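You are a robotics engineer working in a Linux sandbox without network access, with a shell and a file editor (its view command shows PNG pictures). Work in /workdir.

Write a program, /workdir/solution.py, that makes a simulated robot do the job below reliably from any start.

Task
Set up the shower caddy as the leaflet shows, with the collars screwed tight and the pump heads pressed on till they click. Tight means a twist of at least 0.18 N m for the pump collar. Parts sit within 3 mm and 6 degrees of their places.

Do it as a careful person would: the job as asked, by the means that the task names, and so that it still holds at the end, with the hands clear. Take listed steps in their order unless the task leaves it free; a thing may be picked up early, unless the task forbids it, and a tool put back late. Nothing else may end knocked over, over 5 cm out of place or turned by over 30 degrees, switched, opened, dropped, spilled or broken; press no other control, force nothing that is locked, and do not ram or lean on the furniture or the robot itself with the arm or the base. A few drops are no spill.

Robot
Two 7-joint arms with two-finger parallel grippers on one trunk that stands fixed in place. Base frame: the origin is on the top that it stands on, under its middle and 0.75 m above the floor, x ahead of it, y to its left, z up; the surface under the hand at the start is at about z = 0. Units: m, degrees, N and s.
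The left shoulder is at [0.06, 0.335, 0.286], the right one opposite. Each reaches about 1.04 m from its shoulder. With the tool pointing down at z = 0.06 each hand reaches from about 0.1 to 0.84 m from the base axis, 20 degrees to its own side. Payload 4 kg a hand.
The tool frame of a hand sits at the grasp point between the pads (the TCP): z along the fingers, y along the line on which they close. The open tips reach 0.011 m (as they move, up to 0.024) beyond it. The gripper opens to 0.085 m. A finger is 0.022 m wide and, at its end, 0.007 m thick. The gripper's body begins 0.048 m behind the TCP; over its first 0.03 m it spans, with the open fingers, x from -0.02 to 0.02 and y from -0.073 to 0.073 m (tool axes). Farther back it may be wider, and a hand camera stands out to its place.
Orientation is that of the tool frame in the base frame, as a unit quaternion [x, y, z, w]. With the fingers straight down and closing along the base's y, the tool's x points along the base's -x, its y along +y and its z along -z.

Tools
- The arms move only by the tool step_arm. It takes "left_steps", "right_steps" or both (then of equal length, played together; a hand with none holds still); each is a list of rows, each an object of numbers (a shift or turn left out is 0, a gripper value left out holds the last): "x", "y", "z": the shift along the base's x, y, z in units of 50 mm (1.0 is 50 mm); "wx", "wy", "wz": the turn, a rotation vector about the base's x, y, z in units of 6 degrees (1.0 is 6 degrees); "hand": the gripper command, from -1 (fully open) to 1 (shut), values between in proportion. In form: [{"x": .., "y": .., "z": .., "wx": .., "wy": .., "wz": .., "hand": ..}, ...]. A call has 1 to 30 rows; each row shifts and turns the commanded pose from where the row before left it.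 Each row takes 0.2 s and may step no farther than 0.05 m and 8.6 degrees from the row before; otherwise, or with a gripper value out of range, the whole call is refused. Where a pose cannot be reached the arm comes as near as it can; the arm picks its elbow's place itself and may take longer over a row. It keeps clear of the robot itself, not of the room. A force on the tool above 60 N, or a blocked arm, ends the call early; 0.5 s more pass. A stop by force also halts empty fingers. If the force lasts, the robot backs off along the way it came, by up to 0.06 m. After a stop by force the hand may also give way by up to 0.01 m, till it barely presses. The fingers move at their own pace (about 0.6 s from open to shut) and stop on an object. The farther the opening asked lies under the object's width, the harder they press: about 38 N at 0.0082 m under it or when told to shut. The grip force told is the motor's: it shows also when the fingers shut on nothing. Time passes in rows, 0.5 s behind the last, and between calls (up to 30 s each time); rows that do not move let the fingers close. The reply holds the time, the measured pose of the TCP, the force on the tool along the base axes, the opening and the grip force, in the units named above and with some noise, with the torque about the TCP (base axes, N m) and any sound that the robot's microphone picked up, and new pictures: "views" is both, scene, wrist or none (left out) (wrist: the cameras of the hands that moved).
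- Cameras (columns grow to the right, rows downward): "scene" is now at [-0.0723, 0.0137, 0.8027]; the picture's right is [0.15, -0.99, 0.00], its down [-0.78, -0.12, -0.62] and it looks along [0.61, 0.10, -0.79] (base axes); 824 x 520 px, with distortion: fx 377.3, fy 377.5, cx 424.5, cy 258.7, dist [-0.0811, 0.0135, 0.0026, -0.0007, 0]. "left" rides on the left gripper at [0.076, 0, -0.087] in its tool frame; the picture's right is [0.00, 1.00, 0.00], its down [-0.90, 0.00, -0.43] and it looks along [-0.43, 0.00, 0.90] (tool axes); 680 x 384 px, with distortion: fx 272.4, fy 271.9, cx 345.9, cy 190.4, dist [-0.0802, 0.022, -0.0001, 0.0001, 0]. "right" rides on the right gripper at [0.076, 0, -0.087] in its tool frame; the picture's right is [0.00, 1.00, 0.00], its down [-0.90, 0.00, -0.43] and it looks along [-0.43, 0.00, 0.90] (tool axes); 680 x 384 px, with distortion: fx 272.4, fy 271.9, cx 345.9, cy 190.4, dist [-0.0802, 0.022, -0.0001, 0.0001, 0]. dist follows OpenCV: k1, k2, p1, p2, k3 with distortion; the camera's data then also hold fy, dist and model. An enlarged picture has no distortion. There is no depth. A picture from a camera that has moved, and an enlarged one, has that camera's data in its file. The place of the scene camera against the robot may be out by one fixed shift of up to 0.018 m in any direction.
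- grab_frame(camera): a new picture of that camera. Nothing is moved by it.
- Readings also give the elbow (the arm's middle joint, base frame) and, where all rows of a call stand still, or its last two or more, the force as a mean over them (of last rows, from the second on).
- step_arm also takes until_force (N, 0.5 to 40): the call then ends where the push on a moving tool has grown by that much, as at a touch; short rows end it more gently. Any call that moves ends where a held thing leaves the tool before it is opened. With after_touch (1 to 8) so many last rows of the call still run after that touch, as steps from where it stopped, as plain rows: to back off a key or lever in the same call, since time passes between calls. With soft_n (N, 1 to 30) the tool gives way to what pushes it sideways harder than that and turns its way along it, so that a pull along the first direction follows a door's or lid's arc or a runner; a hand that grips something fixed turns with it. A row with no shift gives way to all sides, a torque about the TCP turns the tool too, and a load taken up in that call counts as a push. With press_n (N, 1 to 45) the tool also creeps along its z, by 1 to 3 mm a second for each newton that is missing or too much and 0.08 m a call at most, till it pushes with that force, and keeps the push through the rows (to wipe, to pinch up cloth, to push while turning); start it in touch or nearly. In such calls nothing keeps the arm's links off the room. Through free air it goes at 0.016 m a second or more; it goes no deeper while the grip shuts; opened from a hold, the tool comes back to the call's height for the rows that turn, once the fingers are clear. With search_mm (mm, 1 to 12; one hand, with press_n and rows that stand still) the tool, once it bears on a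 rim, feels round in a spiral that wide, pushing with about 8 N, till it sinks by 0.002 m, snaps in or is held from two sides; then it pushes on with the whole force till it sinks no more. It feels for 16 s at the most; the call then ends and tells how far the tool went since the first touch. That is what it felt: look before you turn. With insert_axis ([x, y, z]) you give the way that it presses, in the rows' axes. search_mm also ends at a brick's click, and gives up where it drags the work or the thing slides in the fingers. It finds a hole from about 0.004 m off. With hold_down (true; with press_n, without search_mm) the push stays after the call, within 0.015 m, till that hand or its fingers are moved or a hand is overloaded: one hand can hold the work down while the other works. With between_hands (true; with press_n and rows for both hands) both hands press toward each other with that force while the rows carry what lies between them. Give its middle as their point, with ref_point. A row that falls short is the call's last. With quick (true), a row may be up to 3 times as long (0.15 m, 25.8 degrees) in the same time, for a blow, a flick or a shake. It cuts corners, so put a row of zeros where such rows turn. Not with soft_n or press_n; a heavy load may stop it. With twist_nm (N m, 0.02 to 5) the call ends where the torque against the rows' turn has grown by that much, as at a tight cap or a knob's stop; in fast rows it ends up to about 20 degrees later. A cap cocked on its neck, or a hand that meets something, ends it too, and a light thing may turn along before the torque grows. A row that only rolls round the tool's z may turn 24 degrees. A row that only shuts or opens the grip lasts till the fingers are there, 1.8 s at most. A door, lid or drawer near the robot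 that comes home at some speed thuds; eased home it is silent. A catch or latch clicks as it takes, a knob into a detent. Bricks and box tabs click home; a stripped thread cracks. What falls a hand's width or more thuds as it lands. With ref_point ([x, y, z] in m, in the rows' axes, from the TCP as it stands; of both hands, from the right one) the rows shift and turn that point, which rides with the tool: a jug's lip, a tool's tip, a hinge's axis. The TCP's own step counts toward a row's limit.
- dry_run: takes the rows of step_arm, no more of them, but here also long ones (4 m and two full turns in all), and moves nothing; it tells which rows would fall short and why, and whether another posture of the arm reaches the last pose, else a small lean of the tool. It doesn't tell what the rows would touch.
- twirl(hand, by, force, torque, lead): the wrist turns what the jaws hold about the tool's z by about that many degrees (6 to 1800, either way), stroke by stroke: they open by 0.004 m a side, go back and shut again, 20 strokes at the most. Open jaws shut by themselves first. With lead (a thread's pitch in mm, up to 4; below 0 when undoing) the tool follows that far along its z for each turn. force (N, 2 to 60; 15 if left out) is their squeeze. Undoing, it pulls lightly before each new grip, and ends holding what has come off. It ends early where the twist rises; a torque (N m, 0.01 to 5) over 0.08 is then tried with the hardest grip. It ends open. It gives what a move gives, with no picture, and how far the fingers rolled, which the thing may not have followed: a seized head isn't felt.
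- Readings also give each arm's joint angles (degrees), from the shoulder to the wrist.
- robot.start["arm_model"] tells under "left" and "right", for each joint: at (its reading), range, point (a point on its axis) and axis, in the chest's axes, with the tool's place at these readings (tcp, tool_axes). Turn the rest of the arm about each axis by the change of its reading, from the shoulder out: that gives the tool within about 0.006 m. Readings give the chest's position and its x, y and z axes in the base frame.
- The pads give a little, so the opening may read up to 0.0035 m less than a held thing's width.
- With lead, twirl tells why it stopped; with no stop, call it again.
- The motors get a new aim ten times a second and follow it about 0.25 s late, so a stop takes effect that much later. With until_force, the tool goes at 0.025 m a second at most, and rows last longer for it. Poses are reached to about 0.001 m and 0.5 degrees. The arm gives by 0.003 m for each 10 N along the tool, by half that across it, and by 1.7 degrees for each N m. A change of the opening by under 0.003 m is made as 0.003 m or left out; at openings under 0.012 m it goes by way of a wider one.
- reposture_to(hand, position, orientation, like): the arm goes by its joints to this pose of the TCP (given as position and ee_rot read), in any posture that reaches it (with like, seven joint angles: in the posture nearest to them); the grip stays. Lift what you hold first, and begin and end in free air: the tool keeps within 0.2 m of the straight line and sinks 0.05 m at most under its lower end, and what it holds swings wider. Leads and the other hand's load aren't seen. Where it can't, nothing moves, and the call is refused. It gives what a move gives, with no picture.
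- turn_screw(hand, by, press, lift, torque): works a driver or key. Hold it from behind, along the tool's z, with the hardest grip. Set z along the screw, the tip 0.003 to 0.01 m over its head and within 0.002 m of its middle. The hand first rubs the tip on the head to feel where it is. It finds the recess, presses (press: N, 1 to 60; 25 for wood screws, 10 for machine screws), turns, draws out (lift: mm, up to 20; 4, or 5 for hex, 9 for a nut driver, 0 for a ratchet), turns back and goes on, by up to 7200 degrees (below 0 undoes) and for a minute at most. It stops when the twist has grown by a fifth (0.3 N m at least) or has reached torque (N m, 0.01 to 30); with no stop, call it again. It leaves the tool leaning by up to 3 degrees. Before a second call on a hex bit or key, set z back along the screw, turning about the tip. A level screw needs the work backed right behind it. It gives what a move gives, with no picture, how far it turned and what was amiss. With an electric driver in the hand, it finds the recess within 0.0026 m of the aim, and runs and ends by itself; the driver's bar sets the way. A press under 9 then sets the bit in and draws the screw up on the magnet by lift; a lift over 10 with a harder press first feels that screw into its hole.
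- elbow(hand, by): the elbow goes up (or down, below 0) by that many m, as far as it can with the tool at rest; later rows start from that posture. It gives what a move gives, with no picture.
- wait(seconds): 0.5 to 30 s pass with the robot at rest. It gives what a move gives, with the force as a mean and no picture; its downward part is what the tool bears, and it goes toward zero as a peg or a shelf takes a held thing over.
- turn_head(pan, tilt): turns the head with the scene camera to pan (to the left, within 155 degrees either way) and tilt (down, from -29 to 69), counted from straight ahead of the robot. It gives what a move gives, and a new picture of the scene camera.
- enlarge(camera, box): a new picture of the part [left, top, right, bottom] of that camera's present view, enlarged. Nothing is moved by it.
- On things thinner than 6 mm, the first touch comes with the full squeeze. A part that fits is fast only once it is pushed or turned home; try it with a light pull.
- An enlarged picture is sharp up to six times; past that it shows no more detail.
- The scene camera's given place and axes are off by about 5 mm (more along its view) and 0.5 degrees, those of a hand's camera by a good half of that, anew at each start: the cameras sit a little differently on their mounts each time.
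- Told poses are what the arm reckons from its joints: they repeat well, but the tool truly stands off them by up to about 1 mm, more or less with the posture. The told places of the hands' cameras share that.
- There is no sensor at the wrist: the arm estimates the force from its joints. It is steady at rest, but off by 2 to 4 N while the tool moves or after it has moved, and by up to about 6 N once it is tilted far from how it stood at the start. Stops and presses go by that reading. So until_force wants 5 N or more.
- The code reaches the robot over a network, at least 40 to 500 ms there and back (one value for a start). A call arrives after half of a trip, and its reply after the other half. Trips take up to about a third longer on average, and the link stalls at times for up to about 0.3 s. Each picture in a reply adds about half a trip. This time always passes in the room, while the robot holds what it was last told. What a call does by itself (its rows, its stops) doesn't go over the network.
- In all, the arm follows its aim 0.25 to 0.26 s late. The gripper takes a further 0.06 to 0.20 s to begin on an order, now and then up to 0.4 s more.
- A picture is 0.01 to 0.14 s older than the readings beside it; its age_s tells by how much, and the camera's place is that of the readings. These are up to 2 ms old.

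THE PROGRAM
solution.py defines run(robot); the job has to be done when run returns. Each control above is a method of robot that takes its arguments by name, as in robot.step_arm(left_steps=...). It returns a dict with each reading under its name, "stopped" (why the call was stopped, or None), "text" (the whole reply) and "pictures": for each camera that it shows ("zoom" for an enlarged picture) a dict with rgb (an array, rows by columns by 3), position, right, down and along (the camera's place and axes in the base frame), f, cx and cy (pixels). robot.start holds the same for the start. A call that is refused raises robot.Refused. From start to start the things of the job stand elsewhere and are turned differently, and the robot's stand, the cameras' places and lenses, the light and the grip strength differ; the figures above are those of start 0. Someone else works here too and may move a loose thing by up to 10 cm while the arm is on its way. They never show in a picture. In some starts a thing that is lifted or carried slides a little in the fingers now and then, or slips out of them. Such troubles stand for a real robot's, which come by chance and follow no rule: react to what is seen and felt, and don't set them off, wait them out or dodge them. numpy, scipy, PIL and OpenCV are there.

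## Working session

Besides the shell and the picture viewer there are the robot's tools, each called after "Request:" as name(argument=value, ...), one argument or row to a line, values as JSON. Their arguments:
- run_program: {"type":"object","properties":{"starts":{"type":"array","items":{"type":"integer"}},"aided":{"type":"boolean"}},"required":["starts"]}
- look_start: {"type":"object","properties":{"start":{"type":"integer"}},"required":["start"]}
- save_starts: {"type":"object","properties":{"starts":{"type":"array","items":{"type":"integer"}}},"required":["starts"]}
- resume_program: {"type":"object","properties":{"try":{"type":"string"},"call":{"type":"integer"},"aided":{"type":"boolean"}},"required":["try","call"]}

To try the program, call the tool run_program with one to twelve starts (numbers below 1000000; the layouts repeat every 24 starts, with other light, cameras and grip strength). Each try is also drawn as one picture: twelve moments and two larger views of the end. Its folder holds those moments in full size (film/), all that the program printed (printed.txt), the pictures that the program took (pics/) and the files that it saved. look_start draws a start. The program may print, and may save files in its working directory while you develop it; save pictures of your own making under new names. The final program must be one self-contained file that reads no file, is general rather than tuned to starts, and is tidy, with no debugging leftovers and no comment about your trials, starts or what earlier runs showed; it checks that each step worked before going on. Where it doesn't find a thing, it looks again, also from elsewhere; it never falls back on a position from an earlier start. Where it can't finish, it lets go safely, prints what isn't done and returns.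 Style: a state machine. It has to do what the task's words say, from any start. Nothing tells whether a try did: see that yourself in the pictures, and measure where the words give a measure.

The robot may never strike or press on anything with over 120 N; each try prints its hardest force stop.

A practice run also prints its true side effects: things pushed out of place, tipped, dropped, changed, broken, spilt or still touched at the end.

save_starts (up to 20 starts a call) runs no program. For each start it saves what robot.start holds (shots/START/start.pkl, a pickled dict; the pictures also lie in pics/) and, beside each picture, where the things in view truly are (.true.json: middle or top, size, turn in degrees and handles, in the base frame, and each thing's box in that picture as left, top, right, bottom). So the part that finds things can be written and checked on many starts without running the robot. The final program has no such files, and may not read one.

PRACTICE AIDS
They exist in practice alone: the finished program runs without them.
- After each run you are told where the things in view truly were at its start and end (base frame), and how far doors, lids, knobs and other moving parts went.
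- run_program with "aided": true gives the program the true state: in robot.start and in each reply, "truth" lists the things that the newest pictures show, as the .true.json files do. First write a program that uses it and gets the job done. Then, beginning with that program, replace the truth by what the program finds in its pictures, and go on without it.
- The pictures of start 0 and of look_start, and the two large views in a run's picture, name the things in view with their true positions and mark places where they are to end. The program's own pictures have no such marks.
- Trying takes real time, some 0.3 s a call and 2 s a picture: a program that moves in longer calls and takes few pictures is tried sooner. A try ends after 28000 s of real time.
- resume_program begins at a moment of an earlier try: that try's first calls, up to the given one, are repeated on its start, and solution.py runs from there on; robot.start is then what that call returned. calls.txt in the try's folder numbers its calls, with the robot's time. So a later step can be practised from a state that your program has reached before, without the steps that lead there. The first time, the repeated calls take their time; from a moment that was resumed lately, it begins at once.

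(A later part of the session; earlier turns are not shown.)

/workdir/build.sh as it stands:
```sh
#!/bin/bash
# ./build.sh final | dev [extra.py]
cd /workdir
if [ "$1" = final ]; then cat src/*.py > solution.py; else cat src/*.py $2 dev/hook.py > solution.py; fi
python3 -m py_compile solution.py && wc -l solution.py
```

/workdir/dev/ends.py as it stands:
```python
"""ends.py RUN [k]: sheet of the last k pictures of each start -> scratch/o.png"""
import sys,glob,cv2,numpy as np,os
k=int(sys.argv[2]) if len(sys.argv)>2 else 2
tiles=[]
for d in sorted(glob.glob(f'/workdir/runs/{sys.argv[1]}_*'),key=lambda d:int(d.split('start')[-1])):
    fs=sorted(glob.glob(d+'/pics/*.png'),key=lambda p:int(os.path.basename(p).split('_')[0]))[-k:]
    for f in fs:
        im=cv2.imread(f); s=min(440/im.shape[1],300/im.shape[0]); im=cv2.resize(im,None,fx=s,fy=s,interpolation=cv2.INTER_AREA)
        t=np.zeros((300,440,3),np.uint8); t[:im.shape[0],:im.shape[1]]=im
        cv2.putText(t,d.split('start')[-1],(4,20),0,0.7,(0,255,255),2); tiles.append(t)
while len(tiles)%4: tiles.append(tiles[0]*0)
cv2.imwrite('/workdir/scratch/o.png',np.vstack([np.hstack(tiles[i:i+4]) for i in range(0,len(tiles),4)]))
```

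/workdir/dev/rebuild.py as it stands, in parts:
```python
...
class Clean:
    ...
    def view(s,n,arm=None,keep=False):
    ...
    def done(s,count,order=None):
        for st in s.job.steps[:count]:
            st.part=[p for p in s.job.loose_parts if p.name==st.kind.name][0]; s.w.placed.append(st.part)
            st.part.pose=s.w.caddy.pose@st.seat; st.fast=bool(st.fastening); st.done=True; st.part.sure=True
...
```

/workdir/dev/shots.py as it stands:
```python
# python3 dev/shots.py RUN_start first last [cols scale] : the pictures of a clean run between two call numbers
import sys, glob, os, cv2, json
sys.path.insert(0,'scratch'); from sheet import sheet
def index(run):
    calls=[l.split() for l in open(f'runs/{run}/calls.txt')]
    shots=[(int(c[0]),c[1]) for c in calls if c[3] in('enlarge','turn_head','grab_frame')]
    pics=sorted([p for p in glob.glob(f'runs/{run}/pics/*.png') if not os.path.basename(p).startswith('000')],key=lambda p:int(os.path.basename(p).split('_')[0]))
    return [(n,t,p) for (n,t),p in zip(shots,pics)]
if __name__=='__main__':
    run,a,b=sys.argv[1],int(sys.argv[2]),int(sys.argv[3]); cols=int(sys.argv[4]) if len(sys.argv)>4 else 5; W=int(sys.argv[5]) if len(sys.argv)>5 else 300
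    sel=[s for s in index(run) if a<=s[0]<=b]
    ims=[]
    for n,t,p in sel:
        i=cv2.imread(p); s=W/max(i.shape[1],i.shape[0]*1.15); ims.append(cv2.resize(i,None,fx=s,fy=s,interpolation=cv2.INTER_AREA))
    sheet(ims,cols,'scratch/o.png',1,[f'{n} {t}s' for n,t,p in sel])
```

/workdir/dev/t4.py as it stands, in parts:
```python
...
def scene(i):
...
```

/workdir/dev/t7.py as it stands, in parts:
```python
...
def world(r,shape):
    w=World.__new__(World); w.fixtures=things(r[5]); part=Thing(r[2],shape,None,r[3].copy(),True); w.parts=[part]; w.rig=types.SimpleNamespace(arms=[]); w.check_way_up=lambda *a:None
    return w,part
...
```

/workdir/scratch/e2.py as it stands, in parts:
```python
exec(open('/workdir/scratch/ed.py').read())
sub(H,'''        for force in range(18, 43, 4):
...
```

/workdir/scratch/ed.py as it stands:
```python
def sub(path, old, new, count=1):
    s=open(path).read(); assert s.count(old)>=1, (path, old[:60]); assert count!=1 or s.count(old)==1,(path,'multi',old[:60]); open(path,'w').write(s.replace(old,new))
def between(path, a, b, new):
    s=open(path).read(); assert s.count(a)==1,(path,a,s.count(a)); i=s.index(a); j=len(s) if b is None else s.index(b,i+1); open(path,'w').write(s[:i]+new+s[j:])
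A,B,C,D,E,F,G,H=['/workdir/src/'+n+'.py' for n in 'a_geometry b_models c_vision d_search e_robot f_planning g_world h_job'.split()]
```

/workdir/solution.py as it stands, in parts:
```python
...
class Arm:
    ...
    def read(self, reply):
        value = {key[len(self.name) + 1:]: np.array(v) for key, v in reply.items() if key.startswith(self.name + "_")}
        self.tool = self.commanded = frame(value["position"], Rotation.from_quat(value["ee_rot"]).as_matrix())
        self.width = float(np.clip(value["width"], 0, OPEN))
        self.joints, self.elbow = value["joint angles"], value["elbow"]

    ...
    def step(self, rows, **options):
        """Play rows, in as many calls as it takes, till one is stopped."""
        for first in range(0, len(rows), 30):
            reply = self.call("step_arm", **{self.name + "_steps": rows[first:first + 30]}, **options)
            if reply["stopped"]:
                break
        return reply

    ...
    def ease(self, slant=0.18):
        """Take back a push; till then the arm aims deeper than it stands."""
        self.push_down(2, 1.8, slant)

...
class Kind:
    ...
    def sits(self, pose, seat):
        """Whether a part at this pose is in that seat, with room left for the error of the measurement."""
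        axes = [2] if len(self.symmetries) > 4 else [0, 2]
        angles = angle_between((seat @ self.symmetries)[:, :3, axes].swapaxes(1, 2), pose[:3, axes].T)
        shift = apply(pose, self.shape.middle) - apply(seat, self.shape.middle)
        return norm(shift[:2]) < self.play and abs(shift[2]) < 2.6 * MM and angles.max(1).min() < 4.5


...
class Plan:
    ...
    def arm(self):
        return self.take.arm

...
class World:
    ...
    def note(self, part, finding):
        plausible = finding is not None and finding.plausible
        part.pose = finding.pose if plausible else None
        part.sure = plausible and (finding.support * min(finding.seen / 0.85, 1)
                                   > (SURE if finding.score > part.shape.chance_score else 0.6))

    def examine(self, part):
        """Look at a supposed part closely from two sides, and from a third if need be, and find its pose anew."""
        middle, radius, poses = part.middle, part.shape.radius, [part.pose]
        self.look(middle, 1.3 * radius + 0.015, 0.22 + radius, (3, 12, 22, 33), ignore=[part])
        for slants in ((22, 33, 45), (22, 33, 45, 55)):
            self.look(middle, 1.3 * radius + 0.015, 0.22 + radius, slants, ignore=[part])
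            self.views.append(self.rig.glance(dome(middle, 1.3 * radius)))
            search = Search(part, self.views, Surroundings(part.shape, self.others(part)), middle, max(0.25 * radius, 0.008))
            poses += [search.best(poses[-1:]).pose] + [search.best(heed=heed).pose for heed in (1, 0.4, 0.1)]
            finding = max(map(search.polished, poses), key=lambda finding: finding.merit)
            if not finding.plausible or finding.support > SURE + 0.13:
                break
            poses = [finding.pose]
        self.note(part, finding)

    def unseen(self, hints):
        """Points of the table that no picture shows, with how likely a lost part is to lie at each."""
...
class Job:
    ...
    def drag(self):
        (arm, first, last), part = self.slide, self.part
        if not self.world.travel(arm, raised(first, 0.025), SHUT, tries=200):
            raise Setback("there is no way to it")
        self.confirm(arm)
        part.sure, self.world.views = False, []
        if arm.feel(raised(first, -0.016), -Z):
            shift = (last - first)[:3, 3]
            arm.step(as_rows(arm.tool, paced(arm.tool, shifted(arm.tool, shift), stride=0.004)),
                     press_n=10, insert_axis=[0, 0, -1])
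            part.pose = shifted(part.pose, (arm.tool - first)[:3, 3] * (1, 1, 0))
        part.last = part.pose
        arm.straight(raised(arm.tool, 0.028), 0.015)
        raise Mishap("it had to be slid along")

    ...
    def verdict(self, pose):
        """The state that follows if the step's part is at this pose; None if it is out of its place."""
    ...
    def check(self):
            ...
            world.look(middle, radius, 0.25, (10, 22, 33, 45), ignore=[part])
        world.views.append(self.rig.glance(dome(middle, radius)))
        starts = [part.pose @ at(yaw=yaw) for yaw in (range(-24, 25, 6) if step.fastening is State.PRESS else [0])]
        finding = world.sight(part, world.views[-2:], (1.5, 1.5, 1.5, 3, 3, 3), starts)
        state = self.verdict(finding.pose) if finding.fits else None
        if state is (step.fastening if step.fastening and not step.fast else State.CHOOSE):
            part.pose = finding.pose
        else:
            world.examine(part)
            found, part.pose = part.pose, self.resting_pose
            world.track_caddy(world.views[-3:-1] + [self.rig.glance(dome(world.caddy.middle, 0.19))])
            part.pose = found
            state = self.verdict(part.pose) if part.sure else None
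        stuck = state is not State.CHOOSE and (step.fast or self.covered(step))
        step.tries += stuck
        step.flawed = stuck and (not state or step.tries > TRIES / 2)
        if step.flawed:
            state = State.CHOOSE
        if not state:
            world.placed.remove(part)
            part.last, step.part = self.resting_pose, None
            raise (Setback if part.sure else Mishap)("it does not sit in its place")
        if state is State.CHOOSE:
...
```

```bash
cd /workdir && python3 - <<'EOF'
exec(open('scratch/ed.py').read())
sub(G,"""            poses = [finding.pose]
        self.note(part, finding)
""","""            poses = [finding.pose]
        self.note(part, finding)
        return finding
""")
sub(H,"""            world.examine(part)
""","""            finding = world.examine(part)
""")
sub(H,"""            part.pose = found
            state = self.verdict(part.pose) if part.sure else None
""","""            part.pose = found
            part.sure = part.sure or step.fast and finding.fits and step.kind.sits(finding.pose, self.seat)
            state = self.verdict(finding.pose) if part.sure else None
""")
sub(H,"""                     press_n=10, insert_axis=[0, 0, -1])
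""","""                     press_n=10, insert_axis=[0, 0, -1])
            arm.ease(slant=0)
""")
EOF
./build.sh final; python3 dev/unused.py; diff solution.py scratch/final_v4.py
cat > dev/t18.py <<'EOF'
exec(open('/workdir/dev/rebuild.py').read().split("if __name__")[0])
for index_, label in ((7,'purple (collar is on)'),(8,'orange (no collar yet)')):
    c=Clean('053_start155'); job,w=c.job,c.w
    c.done(index_)
    st=job.steps[index_]; job.step=st
    part=st.part=[p for p in job.loose_parts if p.name=='collar'][0]; w.placed.append(part); st.fast=True
    hand=[282,285,287,290]; scene=[283,288,291,292]; w.views=[]
    w.look=lambda *a,**k: w.views.append(c.view(hand.pop(0)))
    c.rig.shoot=lambda *a: c.view(hand.pop(0))
    c.rig.glance=lambda p: c.view(292 if np.ptp(p[:,0])>0.3 else scene.pop(0),keep=True)
    print(label, job.check(), 'flawed', st.flawed)
EOF
python3 dev/t18.py
```

```text
3006 solution.py
unused: []
long []
2244d2243
<         return finding
2640d2638
<             arm.ease(slant=0)
2822c2820
<             finding = world.examine(part)
---
>             world.examine(part)
2826,2827c2824
<             part.sure = part.sure or step.fast and finding.fits and step.kind.sits(finding.pose, self.seat)
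<             state = self.verdict(finding.pose) if part.sure else None
---
>             state = self.verdict(part.pose) if part.sure else None
purple (collar is on) State.CHOOSE flawed False
orange (no collar yet) State.CHOOSE flawed True
```

```bash
cd /workdir && cp solution.py scratch/final_v5.py; df -h /workdir | tail -1
```

```text
/dev/vda        252G   13G   69G  16% /
```

Request:
run_program(
  starts=[162,163,164,165,166,167,183],
)

```text
start 162: the program ran to its end; ended at 1358 s after 510 calls; force stops 0; side effects: none; picture: runs/057_start162/film.png
truly, at the start (base frame, m): shower caddy middle [0.51, -0.027, 0.015], turned -107.0 degrees; refill bottle middle [0.678, -0.34, 0.068], turned -158.0 degrees; pump tube middle [0.29, 0.071, 0.084], turned 135.0 degrees; name plate middle [0.689, -0.223, 0.021], turned 135.0 degrees; refill bottle middle [0.499, -0.245, 0.025], turned -107.0 degrees; pump tube middle [0.237, 0.124, 0.084], turned 135.0 degrees; name plate middle [0.795, -0.329, 0.021], turned 135.0 degrees; refill bottle middle [0.742, -0.382, 0.068], turned 135.0 degrees; pump tube middle [0.184, 0.177, 0.084], turned 135.0 degrees; name plate middle [0.742, -0.276, 0.021], turned 135.0 degrees; drip dish middle [0.877, -0.28, 0.023], turned -62.0 degrees; soap grid middle [0.803, -0.209, 0.02], turned 135.0 degrees; olive soap middle [0.779, -0.11, 0.023], turned 78.0 degrees; hand brush middle [0.302, 0.33, 0.054], turned 44.0 degrees; pump collar middle [0.429, 0.206, 0.019], turned 121.0 degrees; pump head middle [0.386, 0.166, 0.032], turned 135.0 degrees
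truly, at the end (base frame, m): shower caddy middle [0.51, -0.027, 0.015], turned -107.0 degrees; refill bottle middle [0.561, 0.091, 0.064], turned -106.0 degrees; pump tube middle [0.561, 0.091, 0.086], turned 119.0 degrees; name plate middle [0.512, 0.106, 0.035], turned 73.0 degrees; refill bottle middle [0.539, 0.019, 0.064], turned 164.0 degrees; pump tube middle [0.54, 0.02, 0.086], turned 90.0 degrees; name plate middle [0.491, 0.034, 0.035], turned 73.0 degrees; refill bottle middle [0.518, -0.052, 0.064], turned -106.0 degrees; pump tube middle [0.518, -0.052, 0.086], turned 63.0 degrees; name plate middle [0.469, -0.038, 0.035], turned 73.0 degrees; drip dish middle [0.474, -0.15, 0.033], turned -107.0 degrees; soap grid middle [0.474, -0.15, 0.045], turned 73.0 degrees; olive soap middle [0.475, -0.149, 0.063], turned 73.0 degrees; hand brush middle [0.504, -0.101, 0.052], turned 74.0 degrees; pump collar middle [0.561, 0.091, 0.115], turned 93.0 degrees; pump head middle [0.551, 0.094, 0.155], turned -106.0 degrees
the caddy is set up

start 163: the program ran to its end; ended at 1717 s after 694 calls; force stops 0; side effects: none; picture: runs/057_start163/film.png
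truly, at the start (base frame, m): shower caddy middle [0.52, -0.075, 0.015], turned 134.0 degrees; refill bottle middle [0.63, -0.416, 0.025], turned 134.0 degrees; pump tube middle [0.271, 0.059, 0.084], turned 132.0 degrees; name plate middle [0.69, -0.223, 0.021], turned 136.0 degrees; refill bottle middle [0.62, -0.29, 0.068], turned -42.0 degrees; pump tube middle [0.22, 0.115, 0.084], turned 132.0 degrees; name plate middle [0.797, -0.328, 0.021], turned 136.0 degrees; refill bottle middle [0.767, -0.402, 0.068], turned -52.0 degrees; pump tube middle [0.17, 0.171, 0.084], turned 132.0 degrees; name plate middle [0.744, -0.275, 0.021], turned 136.0 degrees; drip dish middle [0.915, -0.245, 0.023], turned -74.0 degrees; soap grid middle [0.803, -0.188, 0.02], turned 158.0 degrees; olive soap middle [0.747, -0.1, 0.022], turned -85.0 degrees; hand brush middle [0.312, 0.302, 0.054], turned 96.0 degrees; pump collar middle [0.401, 0.216, 0.019], turned 142.0 degrees; pump head middle [0.371, 0.15, 0.032], turned 132.0 degrees
truly, at the end (base frame, m): shower caddy middle [0.515, -0.079, 0.015], turned 132.0 degrees; refill bottle middle [0.589, -0.184, 0.064], turned -138.0 degrees; pump tube middle [0.589, -0.184, 0.086], turned 86.0 degrees; name plate middle [0.627, -0.15, 0.035], turned -48.0 degrees; refill bottle middle [0.539, -0.128, 0.064], turned -138.0 degrees; pump tube middle [0.539, -0.128, 0.086], turned 87.0 degrees; name plate middle [0.577, -0.094, 0.035], turned -48.0 degrees; refill bottle middle [0.489, -0.072, 0.064], turned -138.0 degrees; pump tube middle [0.489, -0.073, 0.086], turned 43.0 degrees; name plate middle [0.527, -0.038, 0.035], turned -48.0 degrees; drip dish middle [0.43, 0.017, 0.033], turned -48.0 degrees; soap grid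 middle [0.43, 0.017, 0.045], turned 132.0 degrees; olive soap middle [0.43, 0.018, 0.063], turned -48.0 degrees; hand brush middle [0.456, -0.034, 0.052], turned 132.0 degrees; pump collar middle [0.589, -0.184, 0.115], turned 35.0 degrees; pump head middle [0.597, -0.177, 0.155], turned 132.0 degrees
teal plate: it does not sit in its place
teal plate: there is no way to it from where the arms stood
teal plate: there is no way to move it
not done: head

start 164: the program ran to its end; ended at 1201 s after 503 calls; force stops 0; side effects: none; picture: runs/057_start164/film.png
truly, at the start (base frame, m): shower caddy middle [0.486, -0.088, 0.015], turned -22.0 degrees; refill bottle middle [0.396, -0.358, 0.068], turned 85.0 degrees; pump tube middle [0.426, 0.191, 0.084], turned 95.0 degrees; name plate middle [0.477, -0.29, 0.021], turned 85.0 degrees; refill bottle middle [0.402, -0.283, 0.068], turned 85.0 degrees; pump tube middle [0.42, 0.266, 0.084], turned 95.0 degrees; name plate middle [0.465, -0.439, 0.021], turned 85.0 degrees; refill bottle middle [0.412, -0.448, 0.068], turned -138.0 degrees; pump tube middle [0.414, 0.341, 0.084], turned 95.0 degrees; name plate middle [0.471, -0.364, 0.021], turned 85.0 degrees; drip dish middle [0.569, -0.492, 0.022], turned 117.0 degrees; soap grid middle [0.54, -0.366, 0.02], turned 101.0 degrees; olive soap middle [0.639, -0.279, 0.022], turned 71.0 degrees; hand brush middle [0.472, 0.248, 0.054], turned -151.0 degrees; pump collar middle [0.491, 0.197, 0.019], turned 95.0 degrees; pump head middle [0.561, 0.203, 0.032], turned 95.0 degrees
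truly, at the end (base frame, m): shower caddy middle [0.485, -0.089, 0.015], turned -22.0 degrees; refill bottle middle [0.371, -0.027, 0.064], turned -111.0 degrees; pump tube middle [0.371, -0.028, 0.086], turned 84.0 degrees; name plate middle [0.353, -0.075, 0.035], turned 159.0 degrees; refill bottle middle [0.441, -0.055, 0.064], turned 69.0 degrees; pump tube middle [0.441, -0.056, 0.086], turned 67.0 degrees; name plate middle [0.423, -0.102, 0.035], turned -21.0 degrees; refill bottle middle [0.511, -0.083, 0.064], turned -111.0 degrees; pump tube middle [0.512, -0.083, 0.086], turned 53.0 degrees; name plate middle [0.492, -0.13, 0.035], turned -22.0 degrees; drip dish middle [0.605, -0.135, 0.033], turned 158.0 degrees; soap grid middle [0.605, -0.135, 0.045], turned 159.0 degrees; olive soap middle [0.604, -0.135, 0.063], turned 159.0 degrees; hand brush middle [0.559, -0.101, 0.052], turned 159.0 degrees; pump collar middle [0.511, -0.083, 0.115], turned -41.0 degrees; pump head middle [0.508, -0.092, 0.155], turned -22.0 degrees
the caddy is set up

start 165: the program ran to its end; ended at 1456 s after 526 calls; force stops 0; side effects: none; picture: runs/057_start165/film.png
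truly, at the start (base frame, m): shower caddy middle [0.489, -0.07, 0.015], turned 132.0 degrees; refill bottle middle [0.684, -0.332, 0.068], turned 136.0 degrees; pump tube middle [0.282, 0.062, 0.084], turned 136.0 degrees; name plate middle [0.682, -0.226, 0.021], turned 136.0 degrees; refill bottle middle [0.61, -0.261, 0.068], turned 29.0 degrees; pump tube middle [0.229, 0.114, 0.084], turned 136.0 degrees; name plate middle [0.79, -0.329, 0.021], turned 136.0 degrees; refill bottle middle [0.752, -0.406, 0.068], turned -110.0 degrees; pump tube middle [0.175, 0.167, 0.084], turned 136.0 degrees; name plate middle [0.736, -0.277, 0.021], turned 136.0 degrees; drip dish middle [0.866, -0.262, 0.023], turned 151.0 degrees; soap grid middle [0.794, -0.209, 0.02], turned 136.0 degrees; olive soap middle [0.784, -0.096, 0.021], turned -74.0 degrees; hand brush middle [0.321, 0.287, 0.054], turned 125.0 degrees; pump collar middle [0.478, 0.207, 0.014], turned 92.0 degrees; pump head middle [0.377, 0.158, 0.032], turned 136.0 degrees
truly, at the end (base frame, m): shower caddy middle [0.488, -0.072, 0.015], turned 132.0 degrees; refill bottle middle [0.561, -0.177, 0.064], turned -138.0 degrees; pump tube middle [0.561, -0.177, 0.086], turned 88.0 degrees; name plate middle [0.6, -0.143, 0.035], turned -48.0 degrees; refill bottle middle [0.512, -0.122, 0.064], turned -48.0 degrees; pump tube middle [0.512, -0.121, 0.086], turned 88.0 degrees; name plate middle [0.549, -0.087, 0.035], turned -48.0 degrees; refill bottle middle [0.461, -0.065, 0.064], turned -138.0 degrees; pump tube middle [0.462, -0.066, 0.086], turned 57.0 degrees; name plate middle [0.5, -0.031, 0.035], turned -48.0 degrees; drip dish middle [0.403, 0.024, 0.033], turned -48.0 degrees; soap grid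 middle [0.403, 0.024, 0.045], turned 132.0 degrees; olive soap middle [0.402, 0.024, 0.063], turned -48.0 degrees; hand brush middle [0.428, -0.027, 0.052], turned 133.0 degrees; pump collar middle [0.561, -0.177, 0.115], turned 49.0 degrees; pump head middle [0.569, -0.17, 0.155], turned 131.0 degrees
collar: there is no way to carry it
the caddy is set up

start 166: the program ran to its end; ended at 1164 s after 492 calls; force stops 0; side effects: none; picture: runs/057_start166/film.png
truly, at the start (base frame, m): shower caddy middle [0.501, -0.13, 0.015], turned -162.0 degrees; refill bottle middle [0.37, -0.374, 0.068], turned -78.0 degrees; pump tube middle [0.405, 0.195, 0.084], turned 90.0 degrees; name plate middle [0.465, -0.301, 0.021], turned 86.0 degrees; refill bottle middle [0.39, -0.296, 0.068], turned 86.0 degrees; pump tube middle [0.405, 0.27, 0.084], turned 90.0 degrees; name plate middle [0.456, -0.45, 0.021], turned 86.0 degrees; refill bottle middle [0.402, -0.468, 0.068], turned 76.0 degrees; pump tube middle [0.405, 0.345, 0.084], turned 90.0 degrees; name plate middle [0.461, -0.376, 0.021], turned 86.0 degrees; drip dish middle [0.546, -0.456, 0.023], turned 86.0 degrees; soap grid middle [0.551, -0.376, 0.02], turned 86.0 degrees; olive soap middle [0.555, -0.301, 0.023], turned 86.0 degrees; hand brush middle [0.611, 0.353, 0.054], turned 60.0 degrees; pump collar middle [0.625, 0.222, 0.019], turned 172.0 degrees; pump head middle [0.54, 0.195, 0.032], turned 90.0 degrees
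truly, at the end (base frame, m): shower caddy middle [0.5, -0.13, 0.015], turned -161.0 degrees; refill bottle middle [0.626, -0.103, 0.064], turned -71.0 degrees; pump tube middle [0.626, -0.104, 0.086], turned 49.0 degrees; name plate middle [0.611, -0.055, 0.035], turned -161.0 degrees; refill bottle middle [0.555, -0.127, 0.064], turned 109.0 degrees; pump tube middle [0.555, -0.127, 0.086], turned 49.0 degrees; name plate middle [0.539, -0.079, 0.035], turned -161.0 degrees; refill bottle middle [0.484, -0.151, 0.064], turned 110.0 degrees; pump tube middle [0.484, -0.151, 0.086], turned 48.0 degrees; name plate middle [0.467, -0.103, 0.035], turned -161.0 degrees; drip dish middle [0.379, -0.17, 0.033], turned -161.0 degrees; soap grid middle [0.379, -0.17, 0.045], turned -161.0 degrees; olive soap middle [0.379, -0.17, 0.063], turned -161.0 degrees; hand brush middle [0.436, -0.167, 0.052], turned -161.0 degrees; pump collar middle [0.626, -0.103, 0.115], turned 162.0 degrees; pump head middle [0.481, -0.141, 0.155], turned -162.0 degrees
the caddy is set up

start 167: the program ran to its end; ended at 1354 s after 568 calls; force stops 0; side effects: none; picture: runs/057_start167/film.png
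truly, at the start (base frame, m): shower caddy middle [0.466, -0.05, 0.015], turned 135.0 degrees; refill bottle middle [0.471, -0.379, 0.068], turned 98.0 degrees; pump tube middle [0.41, 0.194, 0.084], turned 88.0 degrees; name plate middle [0.515, -0.302, 0.021], turned 90.0 degrees; refill bottle middle [0.44, -0.302, 0.068], turned 90.0 degrees; pump tube middle [0.412, 0.269, 0.084], turned 88.0 degrees; name plate middle [0.515, -0.452, 0.021], turned 90.0 degrees; refill bottle middle [0.362, -0.533, 0.025], turned -53.0 degrees; pump tube middle [0.414, 0.344, 0.084], turned 88.0 degrees; name plate middle [0.515, -0.377, 0.021], turned 90.0 degrees; drip dish middle [0.597, -0.495, 0.023], turned -66.0 degrees; soap grid middle [0.605, -0.372, 0.02], turned 90.0 degrees; olive soap middle [0.617, -0.274, 0.023], turned -56.0 degrees; hand brush middle [0.607, 0.264, 0.054], turned 88.0 degrees; pump collar middle [0.477, 0.215, 0.019], turned -77.0 degrees; pump head middle [0.545, 0.19, 0.032], turned 88.0 degrees
truly, at the end (base frame, m): shower caddy middle [0.466, -0.05, 0.015], turned 135.0 degrees; refill bottle middle [0.546, -0.15, 0.064], turned -133.0 degrees; pump tube middle [0.547, -0.151, 0.086], turned 59.0 degrees; name plate middle [0.583, -0.114, 0.035], turned 135.0 degrees; refill bottle middle [0.493, -0.097, 0.064], turned 46.0 degrees; pump tube middle [0.439, -0.046, 0.086], turned 58.0 degrees; name plate middle [0.529, -0.061, 0.035], turned 135.0 degrees; refill bottle middle [0.439, -0.045, 0.064], turned -135.0 degrees; pump tube middle [0.493, -0.097, 0.086], turned 47.0 degrees; name plate middle [0.475, -0.009, 0.035], turned 135.0 degrees; drip dish middle [0.375, 0.04, 0.033], turned -44.0 degrees; soap grid middle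 [0.375, 0.04, 0.045], turned 136.0 degrees; olive soap middle [0.375, 0.04, 0.063], turned -45.0 degrees; hand brush middle [0.404, -0.009, 0.052], turned 136.0 degrees; pump collar middle [0.493, -0.097, 0.115], turned -135.0 degrees; pump head middle [0.554, -0.143, 0.155], turned 136.0 degrees
grid: the right arm was stopped: stopped in row 10 (right hand): the held thing left the tool; the commanded pose is now the measured one
soap: it does not sit in its place
the caddy is set up

start 183: the program ran to its end; ended at 2134 s after 796 calls; force stops 0; side effects: none; picture: runs/057_start183/film.png
truly, at the start (base frame, m): shower caddy middle [0.581, -0.08, 0.015], turned 58.0 degrees; refill bottle middle [0.688, -0.356, 0.068], turned -79.0 degrees; pump tube middle [0.29, 0.071, 0.084], turned 135.0 degrees; name plate middle [0.689, -0.223, 0.021], turned 135.0 degrees; refill bottle middle [0.597, -0.27, 0.068], turned -46.0 degrees; pump tube middle [0.237, 0.124, 0.084], turned 135.0 degrees; name plate middle [0.795, -0.329, 0.021], turned 135.0 degrees; refill bottle middle [0.842, -0.436, 0.025], turned -87.0 degrees; pump tube middle [0.184, 0.177, 0.084], turned 135.0 degrees; name plate middle [0.742, -0.276, 0.021], turned 135.0 degrees; drip dish middle [0.926, -0.252, 0.023], turned 52.0 degrees; soap grid middle [0.841, -0.162, 0.02], turned 179.0 degrees; olive soap middle [0.745, -0.101, 0.021], turned 113.0 degrees; hand brush middle [0.205, 0.044, 0.044], turned 34.0 degrees; pump collar middle [0.44, 0.243, 0.019], turned -30.0 degrees; pump head middle [0.386, 0.166, 0.032], turned 135.0 degrees
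truly, at the end (base frame, m): shower caddy middle [0.581, -0.08, 0.015], turned 58.0 degrees; refill bottle middle [0.5, -0.181, 0.064], turned -31.0 degrees; pump tube middle [0.5, -0.181, 0.086], turned 150.0 degrees; name plate middle [0.544, -0.207, 0.035], turned -122.0 degrees; refill bottle middle [0.539, -0.117, 0.064], turned -32.0 degrees; pump tube middle [0.539, -0.117, 0.086], turned 153.0 degrees; name plate middle [0.583, -0.144, 0.035], turned -122.0 degrees; refill bottle middle [0.58, -0.053, 0.064], turned -32.0 degrees; pump tube middle [0.58, -0.053, 0.086], turned 164.0 degrees; name plate middle [0.623, -0.08, 0.035], turned -122.0 degrees; drip dish middle [0.648, 0.029, 0.033], turned 58.0 degrees; soap grid middle [0.649, 0.029, 0.045], turned 58.0 degrees; olive soap middle [0.65, 0.029, 0.063], turned 58.0 degrees; hand brush middle [0.607, -0.01, 0.052], turned 56.0 degrees; pump collar middle [0.5, -0.181, 0.115], turned -97.0 degrees; pump head middle [0.509, -0.187, 0.155], turned 59.0 degrees
orange bottle: the right arm was stopped: stopped in row 6 (right hand): the held thing left the tool; the commanded pose is now the measured one
collar: the right arm was stopped: stopped in row 3 (right hand): the held thing left the tool; the commanded pose is now the measured one
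collar: there is no way to it
collar: it had to be put down
collar: it had to be put down
grid: there is no way to it from where the arms stood
grid: it is not where it was
the caddy is set up
```

```bash
cd /workdir; cmp solution.py scratch/final_v5.py && echo same; ls runs/057_start163 runs/057_start163/film; ls runs/057_start163/pics | wc -l; python3 dev/ends.py 057
```

```text
same
runs/057_start163:
calls.txt
film
film.png
pics
printed.txt
solution.py

runs/057_start163/film:
00_0s.png
01_54s.png
02_156s.png
03_221s.png
04_317s.png
05_459s.png
06_782s.png
07_1009s.png
08_1162s.png
09_1324s.png
10_1496s.png
11_1717s.png
446
```

View /workdir/scratch/o.png

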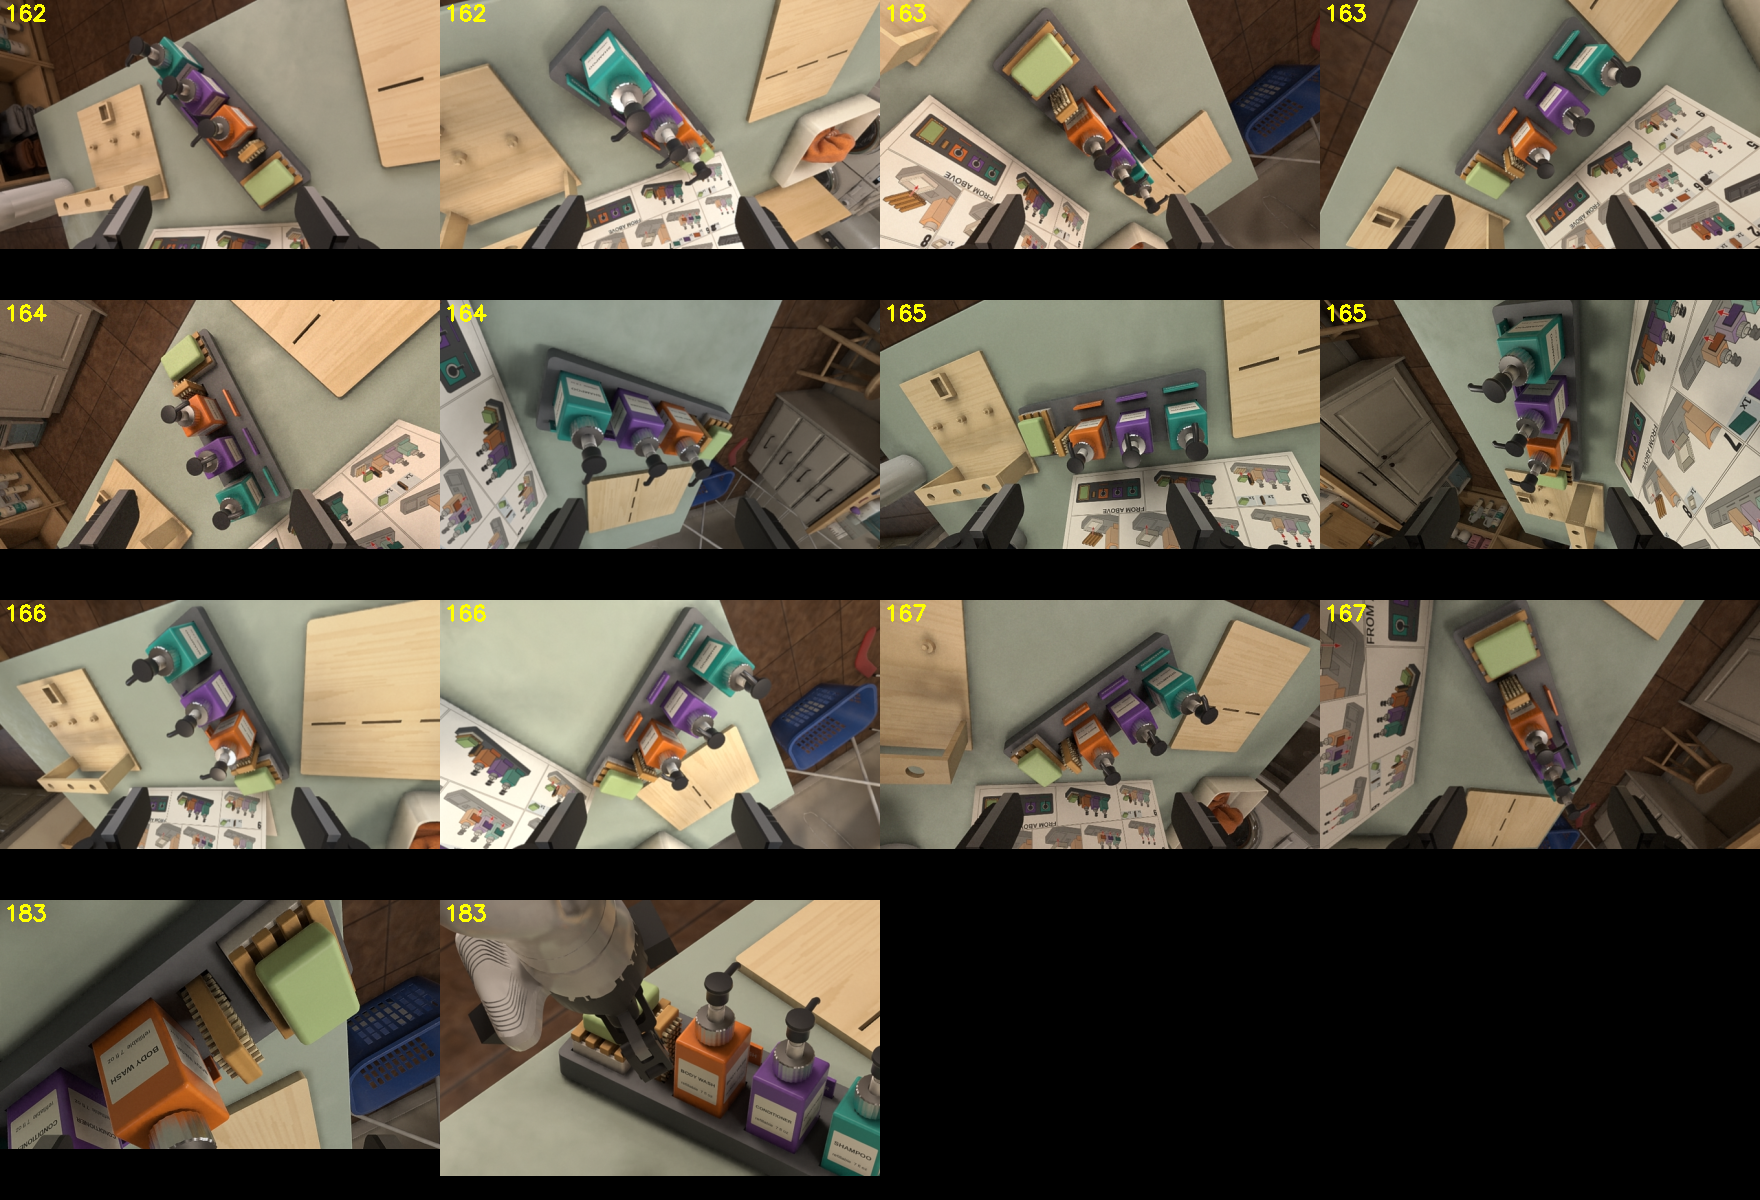

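```bash
cd /workdir && awk '{printf "%s:%d:%s ", $1,$2,substr($4,1,4)}' runs/057_start163/calls.txt | tr ' ' '\n' | sed -n 275,694p | tr '\n' ' '
```

```text
275:803:step 276:807:step 277:809:step 278:810:turn 279:810:enla 280:811:enla 281:814:step 282:815:step 283:817:step 284:819:step 285:823:step 286:824:step 287:824:enla 288:824:enla 289:827:step 290:830:step 291:832:step 292:833:step 293:833:enla 294:833:enla 295:835:step 296:838:step 297:889:twir 298:890:step 299:891:step 300:941:twir 301:942:step 302:944:step 303:944:enla 304:944:enla 305:948:step 306:949:elbo 307:954:step 308:956:elbo 309:957:turn 310:957:enla 311:957:enla 312:961:step 313:962:step 314:964:step 315:965:elbo 316:967:step 317:970:step 318:972:step 319:973:elbo 320:973:enla 321:973:enla 322:974:enla 323:975:enla 324:976:step 325:978:step 326:979:step 327:981:step 328:983:step 329:984:step 330:986:step 331:988:step 332:989:step 333:991:step 334:991:enla 335:991:enla 336:993:elbo 337:1001:step 338:1005:step 339:1008:step 340:1015:step 341:1018:step 342:1021:elbo 343:1023:step 344:1024:turn 345:1024:enla 346:1024:enla 347:1027:step 348:1028:step 349:1030:step 350:1031:elbo 351:1033:step 352:1036:step 353:1037:elbo 354:1039:step 355:1040:elbo 356:1040:enla 357:1040:enla 358:1041:enla 359:1041:enla 360:1043:step 361:1045:step 362:1046:step 363:1048:step 364:1049:step 365:1051:step 366:1053:step 367:1055:step 368:1056:step 369:1056:enla 370:1056:enla 371:1058:elbo 372:1059:step 373:1060:elbo 374:1064:step 375:1065:elbo 376:1067:step 377:1068:turn 378:1068:enla 379:1069:enla 380:1072:step 381:1073:step 382:1075:step 383:1077:step 384:1080:step 385:1081:elbo 386:1082:step 387:1082:enla 388:1082:enla 389:1084:enla 390:1085:enla 391:1086:step 392:1088:step 393:1089:step 394:1091:step 395:1093:step 396:1094:step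 397:1097:step 398:1098:step 399:1099:step 400:1099:enla 401:1099:enla 402:1101:elbo 403:1108:step 404:1110:step 405:1110:enla 406:1115:step 407:1117:elbo 408:1117:enla 409:1117:enla 410:1119:enla 411:1121:elbo 412:1124:step 413:1126:elbo 414:1129:step 415:1132:step 416:1134:step 417:1137:step 418:1139:step 419:1140:step 420:1142:step 421:1142:enla 422:1142:enla 423:1154:step 424:1159:step 425:1161:step 426:1162:turn 427:1162:enla 428:1162:enla 429:1165:step 430:1166:step 431:1168:step 432:1170:elbo 433:1173:step 434:1179:step 435:1181:step 436:1183:step 437:1183:enla 438:1183:enla 439:1185:step 440:1187:step 441:1203:step 442:1205:step 443:1207:step 444:1208:step 445:1208:enla 446:1208:enla 447:1211:step 448:1218:step 449:1220:elbo 450:1221:step 451:1221:enla 452:1225:step 453:1225:enla 454:1225:enla 455:1227:enla 456:1227:enla 457:1237:step 458:1249:enla 459:1250:enla 460:1250:enla 461:1253:turn 462:1253:enla 463:1262:step 464:1264:elbo 465:1264:enla 466:1265:elbo 467:1269:step 468:1271:elbo 469:1271:enla 470:1271:enla 471:1274:elbo 472:1280:step 473:1280:enla 474:1280:enla 475:1288:step 476:1291:elbo 477:1291:enla 478:1292:step 479:1298:step 480:1300:step 481:1300:enla 482:1300:enla 483:1302:enla 484:1302:enla 485:1307:step 486:1307:enla 487:1309:elbo 488:1313:step 489:1314:elbo 490:1314:enla 491:1314:enla 492:1316:enla 493:1318:elbo 494:1324:step 495:1324:enla 496:1324:enla 497:1329:step 498:1332:step 499:1339:step 500:1340:step 501:1342:step 502:1344:step 503:1345:turn 504:1345:enla 505:1345:enla 506:1348:step 507:1349:step 508:1351:step 509:1352:step 510:1352:enla 511:1352:enla 512:1355:step 513:1355:enla 514:1355:enla 515:1358:step 516:1360:step 517:1364:step 518:1366:step 519:1367:step 520:1369:step 521:1369:enla 522:1369:enla 523:1374:step 524:1380:step 525:1382:elbo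 526:1384:step 527:1386:elbo 528:1387:turn 529:1387:enla 530:1387:enla 531:1391:step 532:1392:step 533:1394:step 534:1395:elbo 535:1399:step 536:1401:elbo 537:1403:step 538:1404:elbo 539:1410:step 540:1412:step 541:1414:step 542:1416:step 543:1416:enla 544:1416:enla 545:1419:step 546:1420:step 547:1426:step 548:1428:step 549:1429:step 550:1431:step 551:1431:enla 552:1431:enla 553:1436:step 554:1442:step 555:1444:elbo 556:1447:step 557:1448:elbo 558:1449:turn 559:1450:enla 560:1450:enla 561:1453:step 562:1455:step 563:1457:step 564:1459:elbo 565:1461:step 566:1463:step 567:1468:step 568:1470:elbo 569:1472:step 570:1473:step 571:1473:enla 572:1473:enla 573:1476:step 574:1478:step 575:1483:step 576:1486:step 577:1487:step 578:1488:step 579:1488:enla 580:1488:enla 581:1490:elbo 582:1493:step 583:1495:elbo 584:1496:turn 585:1496:enla 586:1496:enla 587:1499:step 588:1501:step 589:1502:step 590:1503:elbo 591:1507:step 592:1507:elbo 593:1511:step 594:1513:elbo 595:1516:step 596:1516:enla 597:1516:enla 598:1519:step 599:1521:step 600:1522:step 601:1523:step 602:1523:enla 603:1523:enla 604:1529:step 605:1532:step 606:1539:step 607:1541:step 608:1542:step 609:1543:turn 610:1543:enla 611:1543:enla 612:1547:step 613:1548:step 614:1550:step 615:1552:elbo 616:1556:step 617:1558:step 618:1559:step 619:1564:step 620:1567:elbo 621:1570:step 622:1572:step 623:1575:elbo 624:1576:step 625:1576:enla 626:1576:enla 627:1580:step 628:1582:step 629:1584:step 630:1585:step 631:1585:enla 632:1585:enla 633:1587:step 634:1590:step 635:1592:step 636:1593:turn 637:1593:enla 638:1593:enla 639:1597:step 640:1599:step 641:1601:step 642:1603:step 643:1605:step 644:1607:step 645:1609:elbo 646:1609:enla 647:1609:enla 648:1612:step 649:1613:step 650:1615:step 651:1616:step 652:1617:elbo 653:1624:step 654:1624:enla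 655:1629:step 656:1631:elbo 657:1631:enla 658:1632:enla 659:1632:enla 660:1640:step 661:1641:step 662:1642:turn 663:1642:enla 664:1643:enla 665:1646:step 666:1648:step 667:1650:step 668:1651:step 669:1654:step 670:1656:step 671:1656:enla 672:1656:enla 673:1659:step 674:1659:enla 675:1659:enla 676:1663:step 677:1666:step 678:1667:step 679:1669:step 680:1669:enla 681:1669:enla 682:1671:elbo 683:1675:step 684:1675:enla 685:1677:elbo 686:1683:step 687:1683:enla 688:1687:step 689:1708:repo 690:1711:step 691:1711:enla 692:1717:step 
```

```bash
cd /workdir && python3 dev/shots.py 057_start163 387 456 5 380
```

```text
(no output)
```

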